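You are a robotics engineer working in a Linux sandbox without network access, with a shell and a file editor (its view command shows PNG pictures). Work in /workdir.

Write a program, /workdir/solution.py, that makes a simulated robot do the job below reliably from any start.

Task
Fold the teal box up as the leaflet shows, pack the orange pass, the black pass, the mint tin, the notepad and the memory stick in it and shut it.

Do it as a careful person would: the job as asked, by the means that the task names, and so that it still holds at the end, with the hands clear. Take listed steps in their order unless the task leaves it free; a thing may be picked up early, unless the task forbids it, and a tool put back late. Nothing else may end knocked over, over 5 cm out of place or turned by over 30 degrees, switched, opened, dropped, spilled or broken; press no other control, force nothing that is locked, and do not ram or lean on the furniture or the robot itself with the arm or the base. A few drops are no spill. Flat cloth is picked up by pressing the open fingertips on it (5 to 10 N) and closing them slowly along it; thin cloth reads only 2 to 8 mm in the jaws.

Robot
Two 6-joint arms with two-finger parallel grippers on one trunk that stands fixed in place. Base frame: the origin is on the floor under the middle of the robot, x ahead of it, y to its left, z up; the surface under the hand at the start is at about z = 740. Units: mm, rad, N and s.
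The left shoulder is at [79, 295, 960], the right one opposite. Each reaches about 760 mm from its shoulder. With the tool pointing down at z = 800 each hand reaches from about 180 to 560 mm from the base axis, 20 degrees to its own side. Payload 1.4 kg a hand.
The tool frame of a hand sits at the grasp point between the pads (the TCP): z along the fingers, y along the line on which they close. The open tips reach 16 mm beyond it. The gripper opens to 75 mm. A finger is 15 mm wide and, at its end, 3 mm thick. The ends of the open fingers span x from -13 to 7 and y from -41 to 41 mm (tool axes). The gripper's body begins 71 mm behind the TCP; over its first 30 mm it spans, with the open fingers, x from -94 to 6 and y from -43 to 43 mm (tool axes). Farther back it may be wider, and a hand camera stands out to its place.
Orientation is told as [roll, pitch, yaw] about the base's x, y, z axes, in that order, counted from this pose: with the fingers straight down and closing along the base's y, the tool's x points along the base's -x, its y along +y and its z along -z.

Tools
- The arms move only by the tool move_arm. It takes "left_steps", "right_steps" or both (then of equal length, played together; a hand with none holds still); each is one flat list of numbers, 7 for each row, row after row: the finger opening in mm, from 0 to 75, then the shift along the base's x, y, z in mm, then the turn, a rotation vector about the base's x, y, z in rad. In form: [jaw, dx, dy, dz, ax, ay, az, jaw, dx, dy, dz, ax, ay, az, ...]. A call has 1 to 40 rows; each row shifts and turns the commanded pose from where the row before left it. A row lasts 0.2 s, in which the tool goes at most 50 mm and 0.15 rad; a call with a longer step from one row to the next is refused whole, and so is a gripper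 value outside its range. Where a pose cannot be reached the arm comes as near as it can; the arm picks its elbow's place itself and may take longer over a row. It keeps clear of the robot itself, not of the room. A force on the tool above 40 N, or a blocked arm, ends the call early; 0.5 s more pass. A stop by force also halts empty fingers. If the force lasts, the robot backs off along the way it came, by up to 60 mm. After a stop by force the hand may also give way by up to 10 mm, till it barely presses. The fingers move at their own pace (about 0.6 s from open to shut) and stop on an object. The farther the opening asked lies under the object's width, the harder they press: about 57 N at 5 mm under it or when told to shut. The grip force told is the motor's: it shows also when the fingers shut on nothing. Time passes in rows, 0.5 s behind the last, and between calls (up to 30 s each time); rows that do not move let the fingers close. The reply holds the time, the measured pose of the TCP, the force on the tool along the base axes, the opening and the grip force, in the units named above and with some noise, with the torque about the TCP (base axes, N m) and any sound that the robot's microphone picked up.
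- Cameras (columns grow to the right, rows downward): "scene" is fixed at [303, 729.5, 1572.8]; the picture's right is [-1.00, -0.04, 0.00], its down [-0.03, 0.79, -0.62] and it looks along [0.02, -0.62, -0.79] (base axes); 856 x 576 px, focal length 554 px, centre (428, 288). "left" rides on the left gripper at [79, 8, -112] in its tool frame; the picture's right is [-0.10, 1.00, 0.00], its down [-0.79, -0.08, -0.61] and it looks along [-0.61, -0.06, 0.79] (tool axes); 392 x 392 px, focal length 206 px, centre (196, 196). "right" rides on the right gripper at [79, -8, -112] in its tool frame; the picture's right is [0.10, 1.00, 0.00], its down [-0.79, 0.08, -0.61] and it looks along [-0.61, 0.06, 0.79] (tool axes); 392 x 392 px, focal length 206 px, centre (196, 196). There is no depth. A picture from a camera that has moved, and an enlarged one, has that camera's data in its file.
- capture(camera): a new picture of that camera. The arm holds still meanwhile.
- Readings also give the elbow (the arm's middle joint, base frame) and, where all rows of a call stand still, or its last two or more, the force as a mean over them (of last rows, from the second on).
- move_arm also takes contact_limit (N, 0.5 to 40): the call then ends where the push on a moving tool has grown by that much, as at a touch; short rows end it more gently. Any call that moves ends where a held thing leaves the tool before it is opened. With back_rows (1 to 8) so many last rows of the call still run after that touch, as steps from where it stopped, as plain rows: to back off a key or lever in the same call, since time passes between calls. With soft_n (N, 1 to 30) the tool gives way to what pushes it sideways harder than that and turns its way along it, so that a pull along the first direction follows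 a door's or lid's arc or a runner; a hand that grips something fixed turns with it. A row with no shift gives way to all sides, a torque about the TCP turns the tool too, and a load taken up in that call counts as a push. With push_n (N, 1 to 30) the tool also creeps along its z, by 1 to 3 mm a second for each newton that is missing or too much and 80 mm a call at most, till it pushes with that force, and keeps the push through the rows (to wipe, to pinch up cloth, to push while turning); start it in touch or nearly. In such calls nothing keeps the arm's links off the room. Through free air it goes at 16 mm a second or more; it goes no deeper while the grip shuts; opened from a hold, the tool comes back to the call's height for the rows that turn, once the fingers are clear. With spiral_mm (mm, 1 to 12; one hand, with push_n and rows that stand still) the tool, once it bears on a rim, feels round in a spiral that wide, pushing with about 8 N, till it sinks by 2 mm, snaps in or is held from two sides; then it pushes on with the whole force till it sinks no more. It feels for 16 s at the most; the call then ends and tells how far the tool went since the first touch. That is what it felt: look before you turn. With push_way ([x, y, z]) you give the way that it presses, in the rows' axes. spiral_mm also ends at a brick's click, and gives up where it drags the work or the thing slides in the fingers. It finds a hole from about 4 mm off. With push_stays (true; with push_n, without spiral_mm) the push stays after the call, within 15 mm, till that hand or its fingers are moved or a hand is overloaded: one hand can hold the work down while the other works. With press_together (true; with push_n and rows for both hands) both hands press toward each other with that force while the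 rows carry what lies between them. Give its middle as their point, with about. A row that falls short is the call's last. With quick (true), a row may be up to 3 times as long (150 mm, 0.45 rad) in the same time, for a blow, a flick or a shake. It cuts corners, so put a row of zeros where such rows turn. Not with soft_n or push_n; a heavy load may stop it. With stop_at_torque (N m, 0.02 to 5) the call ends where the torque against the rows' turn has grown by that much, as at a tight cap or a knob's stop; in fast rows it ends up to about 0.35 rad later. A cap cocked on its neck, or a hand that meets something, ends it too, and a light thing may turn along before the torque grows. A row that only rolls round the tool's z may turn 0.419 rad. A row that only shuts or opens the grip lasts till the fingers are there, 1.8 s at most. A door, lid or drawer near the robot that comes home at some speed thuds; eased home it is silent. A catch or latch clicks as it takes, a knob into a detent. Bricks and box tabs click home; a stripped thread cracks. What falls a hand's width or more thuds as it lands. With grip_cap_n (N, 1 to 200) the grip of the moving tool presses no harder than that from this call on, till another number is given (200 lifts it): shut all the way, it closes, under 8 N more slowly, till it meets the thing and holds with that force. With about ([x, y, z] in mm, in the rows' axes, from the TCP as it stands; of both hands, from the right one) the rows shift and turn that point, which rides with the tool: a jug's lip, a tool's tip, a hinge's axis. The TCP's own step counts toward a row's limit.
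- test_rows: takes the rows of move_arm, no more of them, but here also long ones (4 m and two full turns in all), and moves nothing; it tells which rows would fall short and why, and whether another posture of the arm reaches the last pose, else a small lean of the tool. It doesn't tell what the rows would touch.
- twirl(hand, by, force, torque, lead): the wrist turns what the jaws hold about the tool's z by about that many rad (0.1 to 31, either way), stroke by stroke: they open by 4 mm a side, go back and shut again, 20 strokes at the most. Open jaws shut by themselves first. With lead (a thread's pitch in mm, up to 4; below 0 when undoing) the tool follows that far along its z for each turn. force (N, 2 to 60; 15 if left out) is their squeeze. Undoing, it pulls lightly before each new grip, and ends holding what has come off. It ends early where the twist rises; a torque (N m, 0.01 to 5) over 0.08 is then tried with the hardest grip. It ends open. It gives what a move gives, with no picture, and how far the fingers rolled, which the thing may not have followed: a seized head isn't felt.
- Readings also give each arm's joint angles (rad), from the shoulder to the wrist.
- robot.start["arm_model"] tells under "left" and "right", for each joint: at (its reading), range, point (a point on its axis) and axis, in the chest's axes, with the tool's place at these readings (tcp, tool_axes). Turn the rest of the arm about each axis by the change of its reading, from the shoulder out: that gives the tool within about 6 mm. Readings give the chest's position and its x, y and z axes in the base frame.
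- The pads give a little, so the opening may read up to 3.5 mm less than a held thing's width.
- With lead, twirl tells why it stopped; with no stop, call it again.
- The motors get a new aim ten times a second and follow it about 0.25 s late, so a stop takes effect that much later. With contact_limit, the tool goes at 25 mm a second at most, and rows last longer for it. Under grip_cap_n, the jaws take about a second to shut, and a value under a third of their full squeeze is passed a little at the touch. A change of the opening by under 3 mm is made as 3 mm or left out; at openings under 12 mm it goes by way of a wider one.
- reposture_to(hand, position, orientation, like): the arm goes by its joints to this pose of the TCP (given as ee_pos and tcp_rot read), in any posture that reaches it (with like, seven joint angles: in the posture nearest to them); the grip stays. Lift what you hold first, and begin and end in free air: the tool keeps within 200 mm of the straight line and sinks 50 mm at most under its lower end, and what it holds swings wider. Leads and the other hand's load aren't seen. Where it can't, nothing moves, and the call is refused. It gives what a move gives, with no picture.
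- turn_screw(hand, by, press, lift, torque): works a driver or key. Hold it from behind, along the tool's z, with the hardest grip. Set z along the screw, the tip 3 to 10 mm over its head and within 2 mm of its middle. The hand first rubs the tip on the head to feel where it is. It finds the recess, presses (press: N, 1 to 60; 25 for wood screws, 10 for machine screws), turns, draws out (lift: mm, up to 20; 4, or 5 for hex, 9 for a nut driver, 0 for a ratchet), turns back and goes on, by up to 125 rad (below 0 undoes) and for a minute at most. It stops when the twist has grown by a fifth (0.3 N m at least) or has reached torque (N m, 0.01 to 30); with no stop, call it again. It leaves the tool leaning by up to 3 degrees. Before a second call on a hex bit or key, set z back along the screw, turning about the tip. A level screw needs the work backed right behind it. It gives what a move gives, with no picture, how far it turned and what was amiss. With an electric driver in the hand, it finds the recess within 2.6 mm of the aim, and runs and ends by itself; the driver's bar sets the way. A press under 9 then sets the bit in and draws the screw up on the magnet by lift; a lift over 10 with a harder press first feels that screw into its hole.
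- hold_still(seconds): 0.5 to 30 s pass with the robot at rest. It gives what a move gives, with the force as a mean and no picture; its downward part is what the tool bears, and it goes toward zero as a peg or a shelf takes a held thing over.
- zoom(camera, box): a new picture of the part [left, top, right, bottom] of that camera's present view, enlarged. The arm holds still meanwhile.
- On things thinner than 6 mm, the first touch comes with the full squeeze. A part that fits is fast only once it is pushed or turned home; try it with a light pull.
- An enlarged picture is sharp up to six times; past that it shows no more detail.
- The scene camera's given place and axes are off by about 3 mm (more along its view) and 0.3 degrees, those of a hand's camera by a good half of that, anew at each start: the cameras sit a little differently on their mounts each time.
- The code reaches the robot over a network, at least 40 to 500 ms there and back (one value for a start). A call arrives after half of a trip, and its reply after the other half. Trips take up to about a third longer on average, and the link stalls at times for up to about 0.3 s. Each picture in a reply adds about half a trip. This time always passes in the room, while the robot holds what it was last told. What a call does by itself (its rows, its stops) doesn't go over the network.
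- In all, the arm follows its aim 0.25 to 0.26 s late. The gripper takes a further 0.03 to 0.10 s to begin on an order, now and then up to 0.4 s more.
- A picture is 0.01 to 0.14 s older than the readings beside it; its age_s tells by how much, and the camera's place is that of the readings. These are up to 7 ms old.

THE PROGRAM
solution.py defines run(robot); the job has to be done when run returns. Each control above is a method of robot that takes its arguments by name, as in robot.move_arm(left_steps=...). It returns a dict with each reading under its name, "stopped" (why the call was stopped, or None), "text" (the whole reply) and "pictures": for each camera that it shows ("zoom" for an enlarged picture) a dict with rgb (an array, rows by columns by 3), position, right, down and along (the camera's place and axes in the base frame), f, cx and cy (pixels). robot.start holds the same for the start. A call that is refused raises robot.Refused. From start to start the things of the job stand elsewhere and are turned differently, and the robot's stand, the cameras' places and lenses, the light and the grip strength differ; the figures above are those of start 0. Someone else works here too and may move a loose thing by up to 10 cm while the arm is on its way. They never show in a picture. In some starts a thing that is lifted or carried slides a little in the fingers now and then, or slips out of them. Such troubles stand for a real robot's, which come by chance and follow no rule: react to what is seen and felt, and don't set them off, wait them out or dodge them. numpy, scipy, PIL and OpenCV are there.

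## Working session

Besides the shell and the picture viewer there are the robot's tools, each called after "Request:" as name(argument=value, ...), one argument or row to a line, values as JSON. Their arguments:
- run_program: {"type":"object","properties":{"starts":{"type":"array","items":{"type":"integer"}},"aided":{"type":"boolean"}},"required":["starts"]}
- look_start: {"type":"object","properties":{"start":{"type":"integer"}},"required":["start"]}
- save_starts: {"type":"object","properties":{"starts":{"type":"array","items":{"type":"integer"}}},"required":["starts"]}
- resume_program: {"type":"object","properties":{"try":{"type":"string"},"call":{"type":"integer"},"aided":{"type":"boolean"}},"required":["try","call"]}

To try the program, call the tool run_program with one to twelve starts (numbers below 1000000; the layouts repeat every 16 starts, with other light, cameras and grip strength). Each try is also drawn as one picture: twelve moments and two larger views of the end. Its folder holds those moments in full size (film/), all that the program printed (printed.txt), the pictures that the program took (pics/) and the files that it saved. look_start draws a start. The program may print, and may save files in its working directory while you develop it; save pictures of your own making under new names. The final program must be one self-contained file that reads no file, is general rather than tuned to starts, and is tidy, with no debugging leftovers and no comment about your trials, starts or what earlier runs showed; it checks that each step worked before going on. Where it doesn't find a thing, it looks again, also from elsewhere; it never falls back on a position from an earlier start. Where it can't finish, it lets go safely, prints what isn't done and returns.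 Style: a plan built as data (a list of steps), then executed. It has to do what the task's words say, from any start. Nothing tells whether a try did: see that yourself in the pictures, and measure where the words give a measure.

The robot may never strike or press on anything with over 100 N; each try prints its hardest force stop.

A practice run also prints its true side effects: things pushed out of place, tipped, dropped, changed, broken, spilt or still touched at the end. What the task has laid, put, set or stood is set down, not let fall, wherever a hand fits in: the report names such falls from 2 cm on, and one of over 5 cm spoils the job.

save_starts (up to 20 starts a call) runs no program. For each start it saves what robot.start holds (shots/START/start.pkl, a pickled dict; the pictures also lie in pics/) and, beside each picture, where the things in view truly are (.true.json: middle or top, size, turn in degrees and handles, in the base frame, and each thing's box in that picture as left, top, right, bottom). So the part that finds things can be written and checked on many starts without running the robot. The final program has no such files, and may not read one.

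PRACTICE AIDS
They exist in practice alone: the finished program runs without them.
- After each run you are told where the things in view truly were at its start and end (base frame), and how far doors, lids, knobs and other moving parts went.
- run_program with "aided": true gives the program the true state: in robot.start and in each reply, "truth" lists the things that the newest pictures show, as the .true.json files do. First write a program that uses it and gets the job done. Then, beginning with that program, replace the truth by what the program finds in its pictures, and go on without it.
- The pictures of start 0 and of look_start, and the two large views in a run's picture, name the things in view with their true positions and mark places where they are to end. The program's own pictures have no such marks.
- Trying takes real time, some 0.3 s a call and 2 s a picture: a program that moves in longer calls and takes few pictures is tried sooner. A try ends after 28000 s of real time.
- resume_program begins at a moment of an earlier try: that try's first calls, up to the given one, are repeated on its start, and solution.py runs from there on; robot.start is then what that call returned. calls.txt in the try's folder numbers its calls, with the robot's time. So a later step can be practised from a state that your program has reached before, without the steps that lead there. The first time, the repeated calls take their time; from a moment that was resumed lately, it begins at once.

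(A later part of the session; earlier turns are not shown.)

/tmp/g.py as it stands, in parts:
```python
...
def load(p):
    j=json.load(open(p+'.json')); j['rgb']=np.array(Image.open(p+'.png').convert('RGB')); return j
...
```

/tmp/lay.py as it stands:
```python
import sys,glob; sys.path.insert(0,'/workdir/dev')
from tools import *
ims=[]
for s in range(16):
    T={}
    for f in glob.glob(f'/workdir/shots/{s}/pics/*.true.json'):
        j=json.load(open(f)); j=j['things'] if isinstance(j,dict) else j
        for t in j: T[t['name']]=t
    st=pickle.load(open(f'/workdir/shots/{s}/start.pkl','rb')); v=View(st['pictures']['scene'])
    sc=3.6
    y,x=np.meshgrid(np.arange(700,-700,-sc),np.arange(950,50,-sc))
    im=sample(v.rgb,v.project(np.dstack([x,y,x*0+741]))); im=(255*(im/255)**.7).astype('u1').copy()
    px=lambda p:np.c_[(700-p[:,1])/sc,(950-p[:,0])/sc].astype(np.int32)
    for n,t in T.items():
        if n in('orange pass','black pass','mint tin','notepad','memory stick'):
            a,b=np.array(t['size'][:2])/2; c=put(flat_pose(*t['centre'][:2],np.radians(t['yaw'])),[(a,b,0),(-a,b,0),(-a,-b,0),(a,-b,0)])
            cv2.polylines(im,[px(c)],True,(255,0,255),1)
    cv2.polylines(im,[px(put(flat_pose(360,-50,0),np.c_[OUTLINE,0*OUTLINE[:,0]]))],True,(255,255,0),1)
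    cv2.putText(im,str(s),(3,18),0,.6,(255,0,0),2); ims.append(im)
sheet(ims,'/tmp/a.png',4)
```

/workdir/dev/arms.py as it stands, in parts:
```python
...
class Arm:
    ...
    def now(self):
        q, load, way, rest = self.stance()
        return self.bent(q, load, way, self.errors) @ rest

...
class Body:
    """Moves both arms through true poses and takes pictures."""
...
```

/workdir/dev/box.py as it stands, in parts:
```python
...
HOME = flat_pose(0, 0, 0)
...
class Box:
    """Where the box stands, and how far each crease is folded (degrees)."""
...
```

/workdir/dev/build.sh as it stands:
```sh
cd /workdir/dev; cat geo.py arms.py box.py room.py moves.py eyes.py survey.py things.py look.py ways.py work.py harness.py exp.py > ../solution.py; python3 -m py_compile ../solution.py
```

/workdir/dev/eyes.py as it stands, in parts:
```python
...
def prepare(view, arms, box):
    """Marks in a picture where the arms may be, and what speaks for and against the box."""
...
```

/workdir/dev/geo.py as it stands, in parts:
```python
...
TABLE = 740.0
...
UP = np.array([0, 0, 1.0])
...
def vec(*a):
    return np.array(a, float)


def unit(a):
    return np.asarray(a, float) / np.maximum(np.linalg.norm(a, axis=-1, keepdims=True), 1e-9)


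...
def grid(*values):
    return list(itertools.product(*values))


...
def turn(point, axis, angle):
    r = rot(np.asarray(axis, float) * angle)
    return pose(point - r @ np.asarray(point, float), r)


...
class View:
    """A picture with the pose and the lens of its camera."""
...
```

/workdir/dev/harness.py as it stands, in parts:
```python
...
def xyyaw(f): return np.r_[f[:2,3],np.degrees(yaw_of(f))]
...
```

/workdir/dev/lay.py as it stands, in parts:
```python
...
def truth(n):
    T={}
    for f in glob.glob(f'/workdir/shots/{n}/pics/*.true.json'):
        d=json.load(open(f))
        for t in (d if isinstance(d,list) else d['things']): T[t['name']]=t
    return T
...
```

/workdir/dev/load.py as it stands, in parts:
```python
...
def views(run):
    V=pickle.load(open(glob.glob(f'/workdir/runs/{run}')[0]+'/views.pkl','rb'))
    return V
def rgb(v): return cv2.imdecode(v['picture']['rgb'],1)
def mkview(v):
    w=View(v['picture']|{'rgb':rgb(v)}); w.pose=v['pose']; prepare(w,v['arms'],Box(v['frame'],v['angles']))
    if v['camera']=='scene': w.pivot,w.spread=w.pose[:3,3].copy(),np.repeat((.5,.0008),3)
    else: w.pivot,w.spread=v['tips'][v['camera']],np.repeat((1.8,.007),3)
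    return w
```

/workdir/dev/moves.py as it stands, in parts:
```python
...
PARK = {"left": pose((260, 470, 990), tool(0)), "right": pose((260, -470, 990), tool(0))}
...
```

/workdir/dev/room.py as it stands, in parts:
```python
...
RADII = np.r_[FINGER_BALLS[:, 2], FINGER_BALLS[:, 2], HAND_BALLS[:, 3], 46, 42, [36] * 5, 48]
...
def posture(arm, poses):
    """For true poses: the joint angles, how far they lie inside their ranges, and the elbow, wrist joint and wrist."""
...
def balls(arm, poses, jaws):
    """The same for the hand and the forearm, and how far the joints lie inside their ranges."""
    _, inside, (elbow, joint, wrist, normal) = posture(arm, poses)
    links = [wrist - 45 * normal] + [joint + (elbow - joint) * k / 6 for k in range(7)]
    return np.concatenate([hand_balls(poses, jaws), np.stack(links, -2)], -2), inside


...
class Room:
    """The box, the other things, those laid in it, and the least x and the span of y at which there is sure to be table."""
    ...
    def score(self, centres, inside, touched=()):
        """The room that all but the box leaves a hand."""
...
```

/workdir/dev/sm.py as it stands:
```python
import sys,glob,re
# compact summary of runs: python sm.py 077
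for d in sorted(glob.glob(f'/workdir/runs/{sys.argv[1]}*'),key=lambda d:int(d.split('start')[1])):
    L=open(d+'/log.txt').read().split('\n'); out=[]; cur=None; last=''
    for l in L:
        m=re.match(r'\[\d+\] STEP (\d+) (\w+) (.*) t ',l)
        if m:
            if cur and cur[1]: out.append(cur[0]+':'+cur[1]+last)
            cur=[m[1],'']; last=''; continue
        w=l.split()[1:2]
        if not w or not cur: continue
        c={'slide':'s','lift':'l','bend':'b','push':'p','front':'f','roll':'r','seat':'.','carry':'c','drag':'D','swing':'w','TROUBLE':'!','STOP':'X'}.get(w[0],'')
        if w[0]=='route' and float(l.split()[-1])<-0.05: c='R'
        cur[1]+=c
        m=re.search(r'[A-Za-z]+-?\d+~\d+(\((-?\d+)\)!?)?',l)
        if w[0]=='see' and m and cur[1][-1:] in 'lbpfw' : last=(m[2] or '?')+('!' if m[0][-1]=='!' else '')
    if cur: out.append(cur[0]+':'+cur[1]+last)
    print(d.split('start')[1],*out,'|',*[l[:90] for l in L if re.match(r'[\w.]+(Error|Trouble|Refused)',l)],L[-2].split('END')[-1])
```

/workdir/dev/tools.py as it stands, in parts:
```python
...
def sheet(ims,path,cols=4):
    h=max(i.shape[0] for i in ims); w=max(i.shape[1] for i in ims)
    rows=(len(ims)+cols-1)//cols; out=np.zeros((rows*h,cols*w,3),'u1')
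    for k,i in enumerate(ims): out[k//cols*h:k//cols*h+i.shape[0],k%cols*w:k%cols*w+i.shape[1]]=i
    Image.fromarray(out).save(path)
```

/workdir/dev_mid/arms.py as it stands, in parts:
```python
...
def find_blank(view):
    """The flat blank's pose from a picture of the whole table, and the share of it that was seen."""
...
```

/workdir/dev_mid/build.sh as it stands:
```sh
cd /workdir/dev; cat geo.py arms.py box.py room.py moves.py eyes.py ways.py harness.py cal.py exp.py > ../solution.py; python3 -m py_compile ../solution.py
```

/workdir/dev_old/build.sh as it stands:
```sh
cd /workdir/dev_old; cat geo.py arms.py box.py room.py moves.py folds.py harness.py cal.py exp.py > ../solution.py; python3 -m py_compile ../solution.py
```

```bash
cd /workdir/dev; cat survey.py things.py; cat geo.py
```

```text
# ---------------------------------------------------------------- finding the blank and the leaflet, and the robot's own errors

def locate(view, box, spread):
    """Fits the flat blank to one picture whose camera may be off by a spread. Returns the box and the camera's correction."""
    view.pivot, view.spread = view.pose[:3, 3].copy(), np.repeat(spread, 3)
    box, _, (correction,), _, _ = fit(box, box, np.r_[(0.01, 0.01, 0.01) if spread[0] > 1 else (15, 15, 4), [0.01] * 14], [view])
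    return box, correction


def find_blank(view):
    """The flat blank in a picture of the whole table, and the share of it that was seen."""
    cell = 5.0
    x, y = np.meshgrid(np.arange(-150, 1150, cell), np.arange(-900, 900, cell))
    px = view.project(np.dstack([x, y, np.full_like(x, TABLE + CARD)]))
    teal = sample(view.teal, px) * view.inside(px)
    best = (-np.inf, None)
    for yaw in np.radians(np.arange(0, 360, 3)):
        shape = np.zeros((171, 171), np.uint8)
        for corners in Box(flat_pose(0, 0, yaw)).corners()[..., :2] / cell + 85:
            cv2.fillConvexPoly(shape, cv2.convexHull((16 * corners).astype(np.int32)), 1, shift=4)
        pattern = 2.5 * shape - 1.5 * cv2.dilate(shape, np.ones((9, 9), np.uint8))
        _, score, _, (i, j) = cv2.minMaxLoc(cv2.matchTemplate(teal, pattern.astype(np.float32), cv2.TM_CCORR))
        best = max(best, (score / shape.sum(), (x[0, i + 85], y[j + 85, 0], yaw)), key=score_of)
    return locate(view, Box(flat_pose(*best[1])), (0.01, 1e-5))[0], best[0]


def outline_of(box):
    """Points on the flat blank's outline, and their outward normals."""
    points, out = placed_marks(box)
    free = box.distances(points + 7 * out).min(1) > 5
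    return points[free], out[free]


def match_outline(view, box):
    """The blank's edges in a picture whose camera may be some degrees off: points, pixels and normals."""
    points, out = outline_of(box)
    inner, outer = view.project(points - 7 * out), view.project(points + 7 * out)
    shifts = np.array(grid(*[range(-36, 37, 3)] * 2))[:, None]
    best = (-1, None)
    for roll in np.radians(np.arange(-6, 7, 2)):
        a, b = [(px - view.centre) @ rot((0, 0, roll))[:2, :2].T + view.centre + shifts for px in (inner, outer)]
        hits = (sample(view.teal, a) * (1 - sample(view.teal, b)) * view.inside(a) * view.inside(b)).sum(1)
        k = hits.argmax()
        best = max(best, (hits[k], vec(shifts[k, 0, 1] / view.f, -shifts[k, 0, 0] / view.f, -roll)), key=score_of)
    view.pose = view.pose @ pose(r=rot(best[1]))
    camera = locate(view, box, (10, 0.04))[1] @ view.pose
    _, points, px, n, sought = Edges(box, view, camera).match(3)
    good = np.abs(dot(view.project(points, camera) - px, n)) < 1.2
    return (points[good], px[good], n[good]) if good.sum() > max(25, 0.5 * len(sought)) else None


def fit_arm(arm, shots):
    """Sets the arm's errors to those that best explain its camera's pictures. Returns each picture's misfit (px)."""
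    def offsets(x):
        errors = Arm.USUAL + x[:-1] * Arm.SPREAD
        return [dot(view.project(points[::2], arm.camera(view.stance, view.mount, errors)) - px[::2], n[::2]) + 0.4 * (x[-1] - 1)
                for view, (points, px, n) in shots]

    def misfit(x):
        return np.r_[np.concatenate([off / np.sqrt(1.5 ** 2 + np.mean(off ** 2)) for off in offsets(x)]), x]

    x = least_squares(lambda x: np.r_[np.concatenate(offsets(x)) / 10, x], np.zeros(len(Arm.USUAL) + 1), max_nfev=6).x
    x = least_squares(misfit, x, max_nfev=15).x
    arm.errors = Arm.USUAL + x[:-1] * Arm.SPREAD
    arm.goal = moved(arm.now(), gap(arm.read, arm.told))
    arm.bias = x[-1]  # DEV
    return np.array([np.sqrt(np.mean(off ** 2)) for off in offsets(x)])


def looking(arm, target, r, away):
    """The tool's pose from which its camera has a point well clear of the fingers in its picture."""
    return at(target, r, vec(79, 8 * arm.side, -112) + away * vec(-0.3, 0, 0.95))


def survey_poses(arm, room, count=9):
    """Varied poses from which the hand's camera sees much of the blank's outline."""
    box, options = room.box, []
    marks = outline_of(box)[0][::4]
    for yaw, lean, toward, u, v, away in np.random.default_rng(1).uniform((-75, 0, 0, -100, -150, 210), (75, 30, 360, 100, 250, 330), (900, 6)):
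        goal = looking(arm, put(box.frame, (u, v, 0)), tool(yaw - 45 * arm.side, lean, toward), away)
        x, y, z = (put(inv(goal), marks) - (79, 0, -112)).T
        seen = (np.abs(y) < 0.8 * z) & (x < 0.08 * z) & (x > -0.65 * z)
        if goal[2, 3] > 830 and 220 < goal[0, 3] < box.frame[0, 3] + 50 and arm.side * goal[1, 3] > -170 and seen.mean() > 0.3:
            options += [goal] * bool(room.score(*balls(arm, goal, 75)) > 0.9)
    chosen = [max(options, key=lambda p: p[2, 3] - 300 * p[2, 2])]
    while len(chosen) < count:
        chosen.append(max(options[:80], key=lambda p: min(distance(p, c, 250) for c in chosen)))
    tour = [chosen.pop(0)]
    while chosen:
        tour.append(chosen.pop(int(np.argmin([distance(tour[-1], p, 250) for p in chosen]))))
    return tour


# ---------------------------------------------------------------- finding the loose things and the leaflet

# Each thing's hue (None for black), and the blocks of it that have this colour: lowest and highest corner.
_PASS = [((-26, -42, 11), (26, 35, 12)), ((-33.5, -10.5, 3), (33.5, 10.5, 16))]
LOOKS = {"orange pass": ((11, 36), _PASS), "black pass": (None, _PASS), "mint tin": ((100, 165), [((-30, -23, 12), (30, 23, 19))]),
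         "notepad": ((42, 75), [((-25.5, -19, 0), (25.5, 19, 18))]), "memory stick": ((-20, 10), [((-35, -15, 0), (35, 15, 18))])}


def coloured(view, name):
    """The outlines of the patches in a picture that have a thing's colour."""
    hue, saturation, value = cv2.split(cv2.cvtColor(cv2.GaussianBlur(view.rgb, (0, 0), 0.7), cv2.COLOR_RGB2HSV))
    if LOOKS[name][0]:
        low, high = LOOKS[name][0]
        masks = [((hue - low) % 360 < high - low) & (saturation > (0.27 if name == "mint tin" else 0.42)) & (value > 22)]
    else:
        around = np.minimum(cv2.morphologyEx(value, cv2.MORPH_CLOSE, np.ones((81, 81))), 205)
        masks = [(value < share * around) & (view.tint < 0.2 * value + 6) for share in (0.3, 0.42, 0.56)]
    outlines = lambda mask: cv2.findContours(mask.astype(np.uint8), cv2.RETR_EXTERNAL, cv2.CHAIN_APPROX_NONE)[0]
    for mask in masks:
        for outline in outlines(mask & (view.hidden < 0.5)):
            size = np.sqrt(cv2.contourArea(outline))
            if size > 5:
                brush = cv2.getStructuringElement(cv2.MORPH_ELLIPSE, (7, 7)) if size > 40 else np.ones((3, 3))
                yield from outlines(cv2.morphologyEx(cv2.fillPoly(np.zeros(mask.shape, np.uint8), [outline], 1), cv2.MORPH_OPEN, brush))


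def on_level(view, px, z):
    ray = view.pose[:3, :3] @ np.r_[(px - view.centre) / view.f, 1]
    return view.pose[:3, 3] + ray * (z - view.pose[2, 3]) / min(ray[2], -0.01)


def ground(box, point):
    """The height on which a thing lies at a place."""
    return TABLE + CARD * (box.distances(vec(*point[:2], TABLE + 1))[0] < 1)


def find_thing(view, name, box, misses):
    """How well a thing's shape fits the best patch of its colour (0 to 1), and its frame there. Places of misses count less."""
    blocks = np.array([grid(*zip(*block)) for block in LOOKS[name][1]], float)
    raised = box.corners()[..., 2].max(1) > TABLE + 25
    shown = np.pad((view.hidden < 0.5) & (silhouette(box, view, view.pose, some=raised) == 0), 30)
    best = (0.0, None)
    for outline in coloured(view, name):
        middle = on_level(view, outline.mean((0, 1)), TABLE + 13)
        area = cv2.contourArea(outline) * (put(inv(view.pose), middle)[2] / view.f) ** 2
        if not (len(outline) > 20 and 0.25 < area / np.prod(SIZES[name][:2]) < 2.5 and 165 < middle[0] < 900 and -660 < middle[1] < 760):
            continue
        corner, z = outline.min((0, 1)) - 30, ground(box, middle)
        patch = cv2.fillPoly(np.zeros(np.ptp(outline, axis=(0, 1))[::-1] + 60, np.uint8), [outline - corner], 1)
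        counted = shown[corner[1] + 30:, corner[0] + 30:][:len(patch), :patch.shape[1]] | patch

        def overlap(place):
            frame, shape = pose((*place[:2], z), rot((0, 0, np.radians(place[2])))), np.zeros_like(patch)
            for px in view.project(put(frame, blocks)) - corner:
                cv2.fillConvexPoly(shape, cv2.convexHull((16 * px).astype(np.int32)), 1, shift=4)
            both, either, either_shown = map(np.count_nonzero, (shape & patch, shape | patch, (shape | patch) & counted))
            return both / (0.3 * either + 0.7 * either_shown), frame, place

        fits = [overlap(vec(*middle[:2], yaw)) for yaw in range(0, 360, 20)]
        for step, count in ((6, 12), (4, 8), (3, 6), (3, 4), (2, 4), (2, 4), (2, 3), (1, 3), (1, 2), (1, 2), (1, 2), (0.5, 2), (0.5, 1)):
            fits = [max([f] + [overlap(f[2] + step * way) for way in np.r_[np.eye(3), -np.eye(3)]], key=score_of) for f in fits]
            fits = sorted(fits, key=score_of)[-count:]
        likeness, frame, _ = fits[0]
        best = max(best, (likeness - 0.07 * sum(distance(frame, miss, 0) < 30 for miss in misses), frame), key=score_of)
    return best


def find_leaflet(views, box):
    """The leaflet's frame: that of the leaning plane on which its teal drawings lie alike in several pictures."""
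    drawings = [view.teal * (1 - view.hidden) * (1 - cv2.dilate(silhouette(box, view, view.pose), np.ones((9, 9)))) for view in views]
    spots = np.array(grid([0], range(-520, 521, 8), range(15, 260, 8)), float)
    best = (0, None)
    for x, yaw in grid(np.arange(box.frame[0, 3] + 100, 900, 6), np.radians(range(-24, 25, 3))):
        frame = flat_pose(x, 0, yaw) @ pose(r=rot((0, np.radians(27), 0)))
        votes = sum(sample(teal, view.project(put(frame, spots))) for teal, view in zip(drawings, views)) > 1.5
        best = max(best, (votes.sum(), frame, votes), key=score_of)
    return best[1] @ pose((0, np.percentile(spots[best[2], 1], (1, 99)).mean(), 0)) if best[0] > 60 else None
import copy
import itertools
import re
from dataclasses import dataclass
from typing import NamedTuple

import numpy as np
import cv2
from numpy.lib.stride_tricks import sliding_window_view
from scipy.optimize import least_squares
from scipy.spatial.distance import cdist
from scipy.spatial.transform import Rotation

HANDS = ("left", "right")
TABLE = 740.0
CARD = 3.0
DOWN = np.diag([-1.0, 1.0, -1.0])
TIP = np.array([0, 0, 16.0])
UP = np.array([0, 0, 1.0])
FREE = np.zeros(3)


# ---------------------------------------------------------------- geometry

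def vec(*a):
    return np.array(a, float)


def unit(a):
    return np.asarray(a, float) / np.maximum(np.linalg.norm(a, axis=-1, keepdims=True), 1e-9)


def dot(a, b):
    return (a * b).sum(-1)


def grid(*values):
    return list(itertools.product(*values))


def score_of(option):
    return option[0]


def rot(v):
    return cv2.Rodrigues(np.asarray(v, float).reshape(3, 1))[0]


def rotvec(r):
    return Rotation.from_matrix(r).as_rotvec()


def pose(p=(0, 0, 0), r=None):
    t = np.eye(4)
    t[:3, 3] = p
    if r is not None:
        t[:3, :3] = r
    return t


def inv(t):
    return pose(-t[:3, :3].T @ t[:3, 3], t[:3, :3].T)


def put(t, p):
    return np.asarray(p, float) @ t[:3, :3].T + t[:3, 3]


def turn(point, axis, angle):
    r = rot(np.asarray(axis, float) * angle)
    return pose(point - r @ np.asarray(point, float), r)


def flat_pose(x, y, yaw):
    return pose((x, y, TABLE), rot((0, 0, yaw)))


def yaw_of(t):
    return np.arctan2(t[1, 0], t[0, 0])


def wrap(a):
    return (a + np.pi) % (2 * np.pi) - np.pi


def gap(a, b):
    """The shift and the turn that lead from pose a to pose b."""
    return np.r_[b[:3, 3] - a[:3, 3], rotvec(b[:3, :3] @ a[:3, :3].T)]


def distance(a, b, radius=150):
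    """How far apart two poses are, for a thing of some radius."""
    return np.linalg.norm(gap(a, b) * (1, 1, 1, radius, radius, radius))


def moved(t, d):
    return pose(t[:3, 3] + d[:3], rot(d[3:]) @ t[:3, :3])


def reading(reply, hand):
    r = Rotation.from_euler("xyz", reply[hand + "_tcp_rot"]).as_matrix()
    return pose(reply[hand + "_ee_pos"], r @ DOWN)


class Chain:
    """The six joints of one arm."""

    USED = [0, 1, 3, 4, 5, 6]

    def __init__(self, model):
        self.at = np.array(model["at"])[self.USED]
        self.range = np.array(model["range"])[self.USED]
        self.points = np.array(model["point"])[self.USED] + (0, 0, 960)
        self.axes = np.array([unit(model["axis"][j]) for j in self.USED])
        u, _, vt = np.linalg.svd(np.array(model["tool_axes"]).T)
        self.tool = pose(np.array(model["tcp"]) + (0, 0, 960), u @ vt)
        self.twists = [(turn(p, a, np.pi / 2) - turn(p, a, -np.pi / 2)) / 2 for p, a in zip(self.points, self.axes)]

    def forward(self, q):
        """The tool's pose, and each joint's point and axis."""
        t, points, axes = np.eye(4), [], []
        for p, a, twist, d in zip(self.points, self.axes, self.twists, np.moveaxis(q - self.at, -1, 0)[..., None, None]):
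            t = t + t @ (np.sin(d) * twist + (1 - np.cos(d)) * (twist @ twist))
            points.append(t[..., :3, :3] @ p + t[..., :3, 3])
            axes.append(t[..., :3, :3] @ a)
        return t @ self.tool, np.stack(points, -2), np.stack(axes, -2)

    def solve(self, goal, q):
        """The joint angles for a pose, found from q on, and the miss in mm."""
        q = np.array(q, float)
        for _ in range(40):
            t, points, axes = self.forward(q)
            miss = gap(t, goal) * (1, 1, 1, 200, 200, 200)
            if np.linalg.norm(miss) < 0.05:
                break
            jac = np.c_[np.cross(axes, t[:3, 3] - points), 200 * axes].T
            step = np.linalg.solve(jac.T @ jac + 25 * np.eye(6), jac.T @ miss)
            q = np.clip(q + step / max(1, np.abs(step).max() / 0.4), *self.range.T)
        return q, np.linalg.norm(miss)


# ---------------------------------------------------------------- pictures

class View:
    """A picture with the pose and the lens of its camera."""

    def __init__(self, picture):
        rgb = np.asarray(picture["rgb"])[..., :3].astype(np.float32)
        some = rgb[::4, ::4].reshape(-1, 3) + 1
        white = np.average(some, 0, some.min(1) ** 3 * (some.min(1) > 0.6 * some.max(1)) * (some.max(1) < 250) + 1e-3)
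        self.rgb = rgb * (180 / white).astype(np.float32)
        u, _, vt = np.linalg.svd(np.c_[picture["right"], picture["down"], picture["along"]])
        self.pose = pose(picture["position"], u @ vt)
        self.f = picture["f"]
        self.centre = vec(picture["cx"], picture["cy"]) - 0.5
        r, g, b = cv2.split(self.rgb)
        self.tint = (g + b) / 2 - r
        r, g, b = cv2.split(cv2.GaussianBlur(self.rgb, (0, 0), 0.8))
        self.teal = ((np.minimum(g, b) - r > 0.25 * g + 3) & (b > 0.8 * g) & (b < 1.35 * g)).astype(np.float32)
        self.red, self.warmth = r, r / (g + b + 12)
        self.hidden = np.zeros(r.shape, np.float32)

    def project(self, points, camera=None):
        p = put(inv(self.pose if camera is None else camera), points)
        return self.centre + self.f * p[..., :2] / np.maximum(p[..., 2:], 1.0)

    def inside(self, px, margin=1):
        h, w = self.tint.shape
        return (px > margin).all(-1) & (px[..., 0] < w - 1 - margin) & (px[..., 1] < h - 1 - margin)


def sample(image, px):
    px = np.clip(px, -10, 3000).astype(np.float32)
    shape = px.shape[:-1]
    if not px.size:
        return np.zeros(shape + image.shape[2:])
    px = px.reshape(-1, shape[-1] if len(shape) > 1 else 1, 2)
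    out = cv2.remap(image.astype(np.float32, copy=False), px[..., 0], px[..., 1], cv2.INTER_LINEAR)
    return out.reshape(shape + image.shape[2:])
```

Request:
save_starts(
  starts=[61,100,101,102,103,104,105,106,107,108,109,110,111,112,113,114,115,116,117,118],
)

```text
shots/61: start.pkl, pics/000_scene.true.json, pics/000_right.true.json, pics/000_left.true.json
shots/100: start.pkl, pics/000_scene.true.json, pics/000_right.true.json, pics/000_left.true.json
shots/101: start.pkl, pics/000_scene.true.json, pics/000_right.true.json, pics/000_left.true.json
shots/102: start.pkl, pics/000_scene.true.json, pics/000_right.true.json, pics/000_left.true.json
shots/103: start.pkl, pics/000_scene.true.json, pics/000_right.true.json, pics/000_left.true.json
shots/104: start.pkl, pics/000_scene.true.json, pics/000_right.true.json, pics/000_left.true.json
shots/105: start.pkl, pics/000_scene.true.json, pics/000_right.true.json, pics/000_left.true.json
shots/106: start.pkl, pics/000_scene.true.json, pics/000_right.true.json, pics/000_left.true.json
shots/107: start.pkl, pics/000_scene.true.json, pics/000_right.true.json, pics/000_left.true.json
shots/108: start.pkl, pics/000_scene.true.json, pics/000_right.true.json, pics/000_left.true.json
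shots/109: start.pkl, pics/000_scene.true.json, pics/000_right.true.json, pics/000_left.true.json
shots/110: start.pkl, pics/000_scene.true.json, pics/000_right.true.json, pics/000_left.true.json
shots/111: start.pkl, pics/000_scene.true.json, pics/000_right.true.json, pics/000_left.true.json
shots/112: start.pkl, pics/000_scene.true.json, pics/000_right.true.json, pics/000_left.true.json
shots/113: start.pkl, pics/000_scene.true.json, pics/000_right.true.json, pics/000_left.true.json
shots/114: start.pkl, pics/000_scene.true.json, pics/000_right.true.json, pics/000_left.true.json
shots/115: start.pkl, pics/000_scene.true.json, pics/000_right.true.json, pics/000_left.true.json
shots/116: start.pkl, pics/000_scene.true.json, pics/000_right.true.json, pics/000_left.true.json
shots/117: start.pkl, pics/000_scene.true.json, pics/000_right.true.json, pics/000_left.true.json
shots/118: start.pkl, pics/000_scene.true.json, pics/000_right.true.json, pics/000_left.true.json
```

```bash
cd /workdir/dev; python sm.py 089; ls -la ../runs/089_start61 ../runs/089_start56; cat ../runs/089_start61/calls.txt; cat load.py lay.py py; df -h /workdir | tail -1
```

```text
56 1:D 4:c 5:lll57 6:p-42 7:sll55 8:p-41 9:sp-21 10:p92 11:ssp-24 12:p100 13:sllllll49 18:f48 19:r.. 20:llllb93 21:sllllb92 22:lllb79 25:s 26:c 27:cc 28:c 29:c 30:c 36:w? |  cpu 125 clock 1524.1
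59 5:llll60 6:p-25 7:sll58 8:p-22 9:csp-18 10:p93 11:sp-16 12:p102 13:sllll56 18:f41 19:sr.. 20:lllX!b93 21:slllb90 22:lllb79 26:c 27:c 28:c 29:c 30:c 36:w!R? |  cpu 121 clock 1619.5
61 | solmod.Trouble: the flat box wasn't found  cpu 3 clock None
63 5:slll54 6:p-43 7:c!cslll60 8:p-22 9:sp-18 10:p92 11:ssp-31 12:p101 13:lllllll57 18:f44 19:r.. 20:llllb93 21:slllb92 22:lllb78 25:s 26:c 27:c 28:c 29:c 30:c 36:ww182 |  cpu 147 clock 1706.2
64 5:lX!l54 6:p-42 7:cslll59 8:p-42 9:sp-20 10:p90 11:sp-23 12:p103 13:slllll62 18:f45! 19:sr... 20:llllb94 21:slllb94 22:lllb78 25:s 26:c 27:c 28:c 29:c 30:c 36:w181 |  cpu 140 clock 1788.1
65 4:c 5:slll61 6:p-44 7:sll58 8:p-44 9:p-26 10:p94 11:sp-31 12:p102 13:sllllllllllll50 18:f41! 19:sr.. 20:sllllb92 21:lllllb93 22:lllb78 26:c 27:cc 28:c 29:c 30:c 36:w181 |  cpu 133 clock 1842.2
66 4:c 5:sllX!38 6:p-21 7:sllll57 8:p-44 9:sp-21 10:p92 11:sp-17 12:p100 13:llllll62 18:f48 19:r.. 20:lllb92 21:slllb95 22:lllb80 25:s 26:c 27:c 28:c 29:c 30:c 36:w180 |  cpu 133 clock 1840.8
68 1:c 3:c 5:csssllll60 6:p-41 7:sllllll55 8:p-44 9:p-35 10:p95 11:cssp-24 12:p101 13:llllll46 18:f42 19:r.. 20:llllb95 21:ssslllllsllbb97 22:lllb78 26:c 27:c 28:c 29:c 30:c 31:c 36:w182 |  cpu 154 clock 2153.3
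70 1:DD 2:c 4:Dc 5:cslllX!41 6:p-25 7:slll56 8:p-45 9:p-23 10:p94 11:ssp-16 12:p93 13:sllllllllll50 18:sf41 19:sr... 20:lllb92 21:sslllb90 22:lllb79 26:c 27:c!c 28:c 29:c 30:c 36:w? |  cpu 156 clock 1975.5
74 1:D 5:lll59 6:p-41 7:cslll54 8:sp-42 9:sp-19 10:p101 11:sp-21 12:p93 13:slllll62 18:f47 19:r.. 20:slllb95 21:sllb96 22:llllb79 25:ss 26:c 27:c 28:c 29:c 30:c 32:cc15 36:w? |  cpu 143 clock 1924.1
76 5:sllll59 6:p-44 7:sll53 8:p-42 9:sp-30 10:p94 11:ssp-30 12:p100 13:sssllllllllllll50 18:f40 19:csr.. 20:lllb94 21:sllllb93 22:lllb80 25:s 26:c 27:c 28:c 29:c 30:c 36:w? |  cpu 147 clock 1673.2
78 1:DD 3:c 5:slll59 6:p-43 7:slll58 8:p-45 9:p-20 10:p92 11:ssssp-25 12:p100 13:lllll64 18:f38 19:sr.... 20:lllb95 21:sslllb94 22:lllb83 25:s 26:c!c 27:c 28:c 29:c 30:c 36:w? |  cpu 144 clock 1992.1
../runs/089_start56:
total 4996
drwxr-xr-x   2 agent agent    4096 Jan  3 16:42 .
drwxr-xr-x 154 agent agent    4096 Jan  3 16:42 ..
-rw-r--r--   1 agent agent 3678586 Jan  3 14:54 calls.pkl
-rw-r--r--   1 agent agent   16338 Jan  1  1970 calls.txt
-rw-r--r--   1 agent agent 1262606 Jan  1  1970 film.png
-rw-r--r--   1 agent agent   15979 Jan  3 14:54 log.txt
-rw-r--r--   1 agent agent       0 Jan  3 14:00 printed.txt
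-rw-r--r--   1 agent agent  125157 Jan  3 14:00 solution.py

../runs/089_start61:
total 2064
drwxr-xr-x   2 agent agent    4096 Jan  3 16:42 .
drwxr-xr-x 154 agent agent    4096 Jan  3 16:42 ..
-rw-r--r--   1 agent agent   25943 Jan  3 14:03 calls.pkl
-rw-r--r--   1 agent agent     123 Jan  1  1970 calls.txt
-rw-r--r--   1 agent agent  810917 Jan  1  1970 film.png
-rw-r--r--   1 agent agent     422 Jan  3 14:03 log.txt
-rw-r--r--   1 agent agent       4 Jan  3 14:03 printed.txt
-rw-r--r--   1 agent agent  125157 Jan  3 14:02 solution.py
-rw-r--r--   1 agent agent 1122426 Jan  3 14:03 views.pkl
1 3.2 s move_arm
2 6.4 s move_arm
3 6.6 s capture
4 8.0 s zoom
5 8.5 s capture
6 9.6 s zoom
7 10.1 s capture
8 11.2 s zoom
import sys,pickle,types,glob,json,time
import numpy as np
PARTS=open('/workdir/dev/build.sh').read().split('cat ')[1].split(' >')[0].split()
m=types.ModuleType('solmod'); sys.modules['solmod']=m
exec(compile(''.join(open('/workdir/dev/'+p).read() for p in PARTS),'/workdir/solution.py','exec'),m.__dict__)
m.say=lambda *a: print(*a)
globals().update({k:v for k,v in m.__dict__.items() if not k.startswith('__')})
from tools import sheet
np.set_printoptions(precision=1,suppress=True,linewidth=200)
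def views(run):
    V=pickle.load(open(glob.glob(f'/workdir/runs/{run}')[0]+'/views.pkl','rb'))
    return V
def rgb(v): return cv2.imdecode(v['picture']['rgb'],1)
def mkview(v):
    w=View(v['picture']|{'rgb':rgb(v)}); w.pose=v['pose']; prepare(w,v['arms'],Box(v['frame'],v['angles']))
    if v['camera']=='scene': w.pivot,w.spread=w.pose[:3,3].copy(),np.repeat((.5,.0008),3)
    else: w.pivot,w.spread=v['tips'][v['camera']],np.repeat((1.8,.007),3)
    return w
from load import *
import json,glob
def truth(n):
    T={}
    for f in glob.glob(f'/workdir/shots/{n}/pics/*.true.json'):
        d=json.load(open(f))
        for t in (d if isinstance(d,list) else d['things']): T[t['name']]=t
    return T
if __name__=='__main__':
    ims=[]
    for n in range(16):
        T=truth(n); im=np.full((300,420,3),255,np.uint8); P=lambda p:np.c_[210-np.array(p)[...,1].ravel()/3.2,295-np.array(p)[...,0].ravel()/3.2].round().astype(np.int32)
        b=T['teal box']; fr=flat_pose(*b['centre'][:2],np.radians(b['yaw']))
        cv2.fillPoly(im,[P(put(fr,np.c_[OUTLINE,0*OUTLINE[:,0]]))],(0,170,170))
        for k,t in T.items():
            if 'size' in t and len(t['size'])==3:
                f=flat_pose(*t['centre'][:2],np.radians(t['yaw'])); s=np.array(t['size'])/2
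                cv2.polylines(im,[P(put(f,[(s[0]*a,s[1]*c,0) for a,c in((1,1),(1,-1),(-1,-1),(-1,1))]))],True,(200,0,0))
                if k!='teal box': cv2.putText(im,k[:3],P([t['centre']])[0]-(10,0),0,.35,(0,0,0))
        for s in(1,-1): cv2.circle(im,P([(60,300*s)])[0],int(520/3.2),(150,150,255))
        for x in (200,400,600): cv2.line(im,*P([(x,-660),(x,660)]),(220,220,220))
        cv2.putText(im,f"{n} {b['centre'][:2]} {b['yaw']}",(3,12),0,.45,(0,0,255)); ims.append(im)
        print(n,[k for k in T if not k.startswith('teal')and k not in('orange pass','black pass','mint tin','notepad','memory stick')], T.get('welcome box leaflet',{}).get('centre'))
    sheet(ims,'/tmp/a.png',4)
#!/bin/sh
cd /workdir/dev; OMP_NUM_THREADS=1 PYTHONPATH=.:$PYTHONPATH exec python "$@"
/dev/vda        252G   11G   71G  13% /
```

```bash
cd /workdir/dev; cat > fb.py <<'E'
from load import *
from lay import truth
for n in sys.argv[1].split(','):
    S=pickle.load(open(f'../shots/{n}/start.pkl','rb')); v=View(S['pictures']['scene'])
    class R: start=S
    b=Body(R); prepare(v,[balls(a,a.now(),75)[0] for a in b.arm.values()],Box(HOME))
    box,share=find_blank(v); T=truth(n)['teal box']
    print(n,round(share,2),(xyyaw(box.frame)-np.r_[T['centre'][:2],T['yaw']]).round(),end=' | ')
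E
./py fb.py 61,100,101,102,103,104,105,106,107,108,109,110,111,112,113,114,115,116,117,118
cat > /tmp/d2.py <<'E'
from load import *
V=views('089_start61'); ims=[]
for v in V[:2]:
    w=mkview(v); im=rgb(v).copy(); ims.append(im)
    ims.append((np.dstack([w.teal*255,w.hidden*120,w.teal*0])).astype(np.uint8))
    print(v['frame'][:2,3])
sheet(ims,'/tmp/a.png',2)
print(find_blank(mkview(V[0]))[1])
E
./py /tmp/d2.py
```

```text
61 0.84 [-7.  5. -0.] | 100 0.95 [-4. -6. -0.] | 101 0.9 [-3.  2. -0.] | 102 0.73 [ 1.  2. -0.] | 103 0.73 [-8.  7.  0.] | 104 0.85 [-1. -0.  0.] | 105 0.73 [ 1. -8.  0.] | 106 0.61 [-8. -6. -1.] | 107 0.83 [-3.  3. -1.] | 108 0.87 [5. 4. 0.] | 109 0.8 [-15.   9.   0.] | 110 0.83 [2. 1. 0.] | 111 0.61 [ 6. -4. -0.] | 112 0.52 [-1.  4.  0.] | 113 0.89 [-7.  0. -0.] | 114 0.97 [-3.  3.  0.] | 115 0.96 [ 6. -4. -0.] | 116 0.81 [ 3. -6. -1.] | 117 0.76 [ 0. -2. -0.] | 118 0.69 [-1. -5.  0.] | [0. 0.]
[ 374.3 -132.9]
0.3457845551042305
```

View /tmp/a.png

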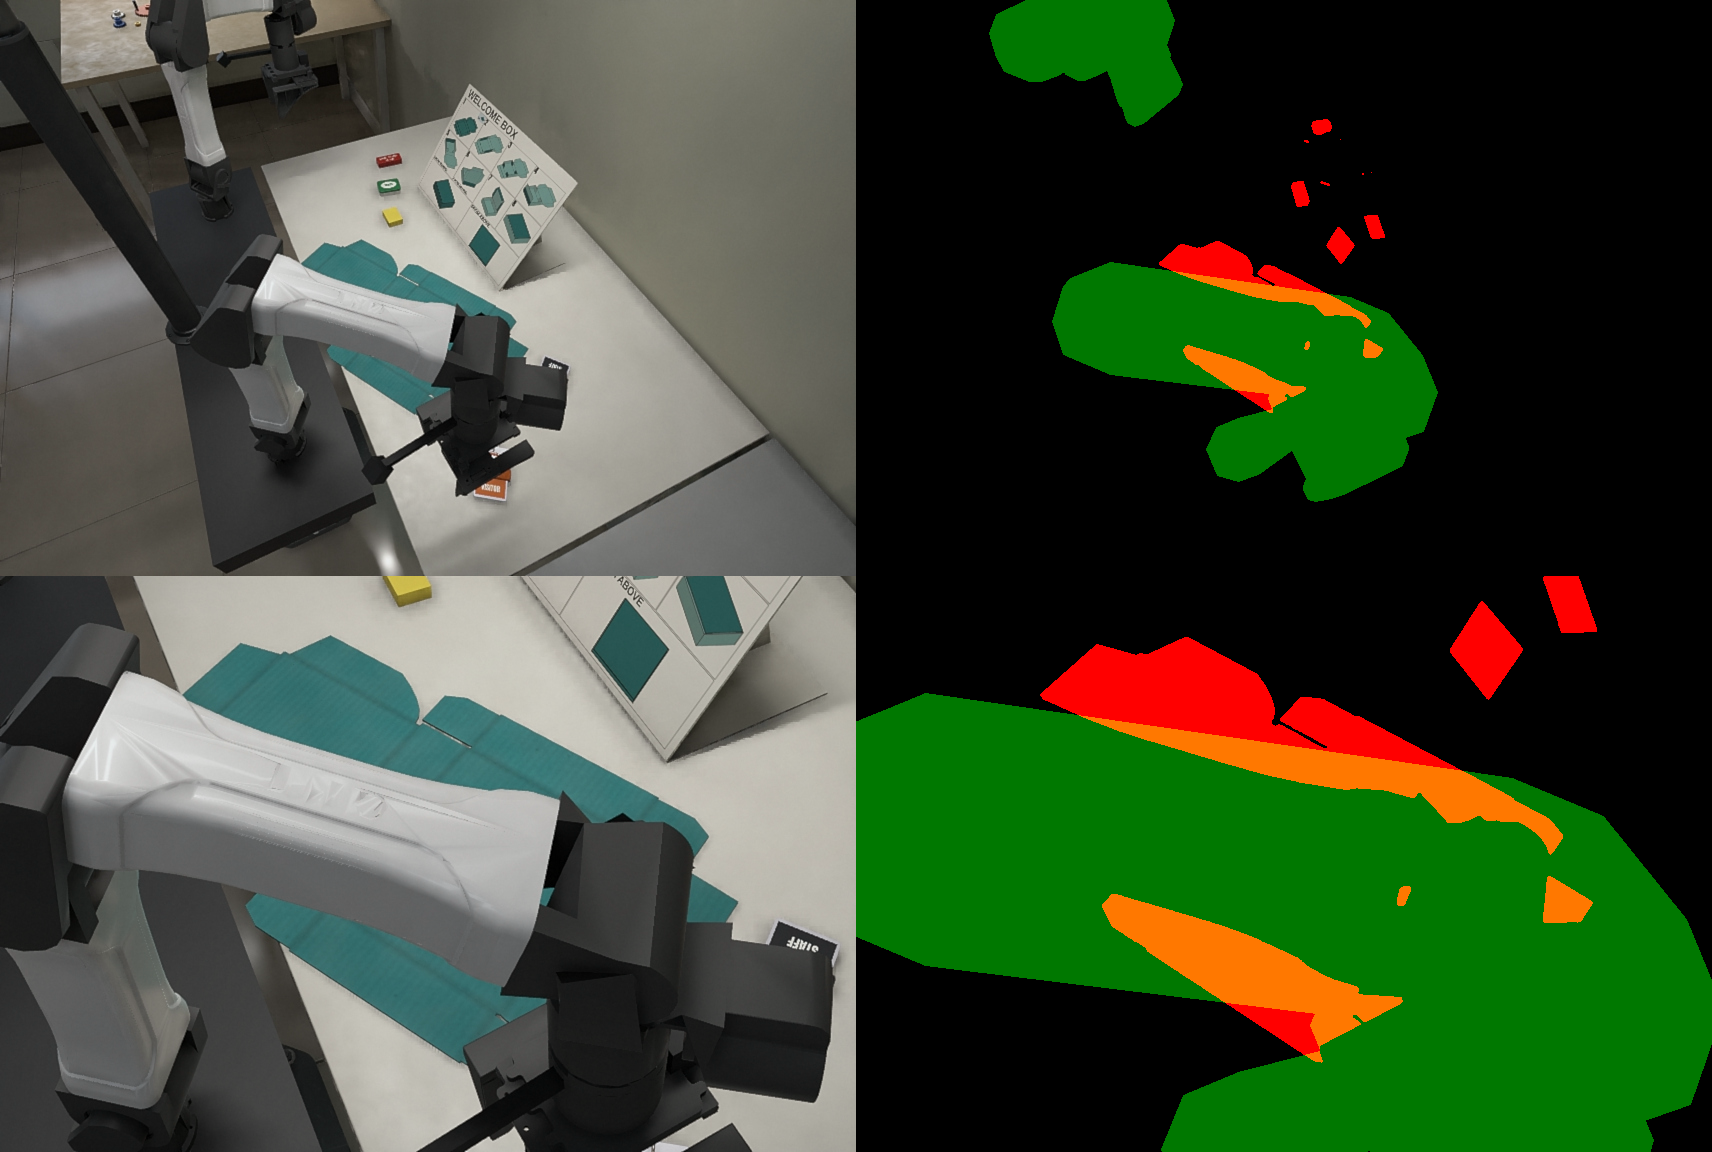

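```bash
cd /workdir/dev; grep -n PARK *.py | grep -v "^exp_0" | cut -c1-170; cat > /tmp/d3.py <<'E'
from load import *
import os
for n in sorted(map(int,os.listdir('../shots'))):
    S=pickle.load(open(f'../shots/{n}/start.pkl','rb')); eye=vec(*S['pictures']['scene']['position'])
    class R: start=S
    b=Body(R); rays=unit(vec(*grid(range(200,650,30),range(-350,351,30),[TABLE]))-eye); out=[]
    for h,a in b.arm.items():
        for ang in (40,60,80,20,0):
            p=turn(vec(60,300*a.side,0),UP,np.radians((ang-40)*a.side))@PARK[h]
            c,ins=balls(a,p,75)
            out.append(int(100*(np.linalg.norm(np.cross((c-eye)[:,None],rays),axis=-1)<RADII[:,None]).any(0).mean()))
        out.append('|')
    if max(out[0],out[6])>3: print(n,eye.round(),*out)
a=b.arm['left']; room=Room(Box(HOME))
for ang in (40,60,80,20,0):
    p=turn(vec(60,300*a.side,0),UP,np.radians((ang-40)*a.side))@PARK['left']; print(ang,p[:3,3],room.score(*balls(a,p,75)),posture(a,p)[0])
print(a.chain.range)
E
./py /tmp/d3.py
```

```text
look.py:45:        self.hands.arrive((PARK if crowded else {}) | {hand: goal}, {hand: 75})
look.py:51:            self.hands.arrive(PARK)
look.py:90:        self.hands.arrive(PARK)
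look.py:104:            self.hands.arrive(PARK, dict.fromkeys(HANDS, 75))
look.py:139:        near = [hand for hand, arm in self.body.arm.items() if distance(arm.goal, PARK[hand]) > 50]
moves.py:5:PARK = {"left": pose((260, 470, 990), tool(0)), "right": pose((260, -470, 990), tool(0))}
moves.py:135:        plans = [direct, direct[::-1]] + [[(hand, PARK[hand])] + order for order in (direct, direct[::-1]) for hand, _ in direct]
work.py:100:            planned, goals = self.room.box, PARK | {s.hand: s.come[0].pose for s in strokes}
work.py:110:        self.hands.arrive(PARK | {s.hand: s.come[0].pose for s in strokes}, {s.hand: s.jaw for s in strokes})
work.py:161:                hands.arrive(PARK | {work.hand: work.come[0].pose}, {work.hand: 0})
work.py:209:        hands.arrive(PARK | {work.hand: work.come[0].pose}, {work.hand: 75})
work.py:694:    job.hands.arrive(PARK)
0 [ 303.  730. 1573.] 27 2 0 47 43 | 0 0 0 0 0 |
9 [  65.  926. 1199.] 9 35 47 1 0 | 0 0 0 0 0 |
61 [ 136. -674. 1654.] 0 0 0 0 0 | 34 11 0 44 44 |
103 [ -824. -1262.  2330.] 0 0 0 0 0 | 19 23 26 15 13 |
109 [-122.  698. 1954.] 25 15 10 30 28 | 0 0 0 0 0 |
116 [ 157. -890. 1783.] 0 0 0 0 0 | 33 15 0 43 41 |
40 [260. 470. 990.] 0.5842066545667524 [-0.6  0.1  1.7  1.4  1.6 -0.6]
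60 [189.8 528.2 990. ] 0.5842066545667524 [-1.   0.1  1.7  1.4  1.6 -0.6]
80 [103.9 558.8 990. ] 0.5842066545667531 [-1.3  0.1  1.7  1.4  1.6 -0.6]
20 [306.1 391.3 990. ] 0.5842066545667517 [-0.3  0.1  1.7  1.4  1.6 -0.6]
0 [322.5 301.7 990. ] 0.5842066545667524 [ 0.1  0.1  1.7  1.4  1.6 -0.6]
[[-2.6  3. ]
 [-1.5  2.1]
 [ 0.   3.1]
 [-1.5  1.5]
 [ 0.   3.1]
 [-2.1  2.1]]
```

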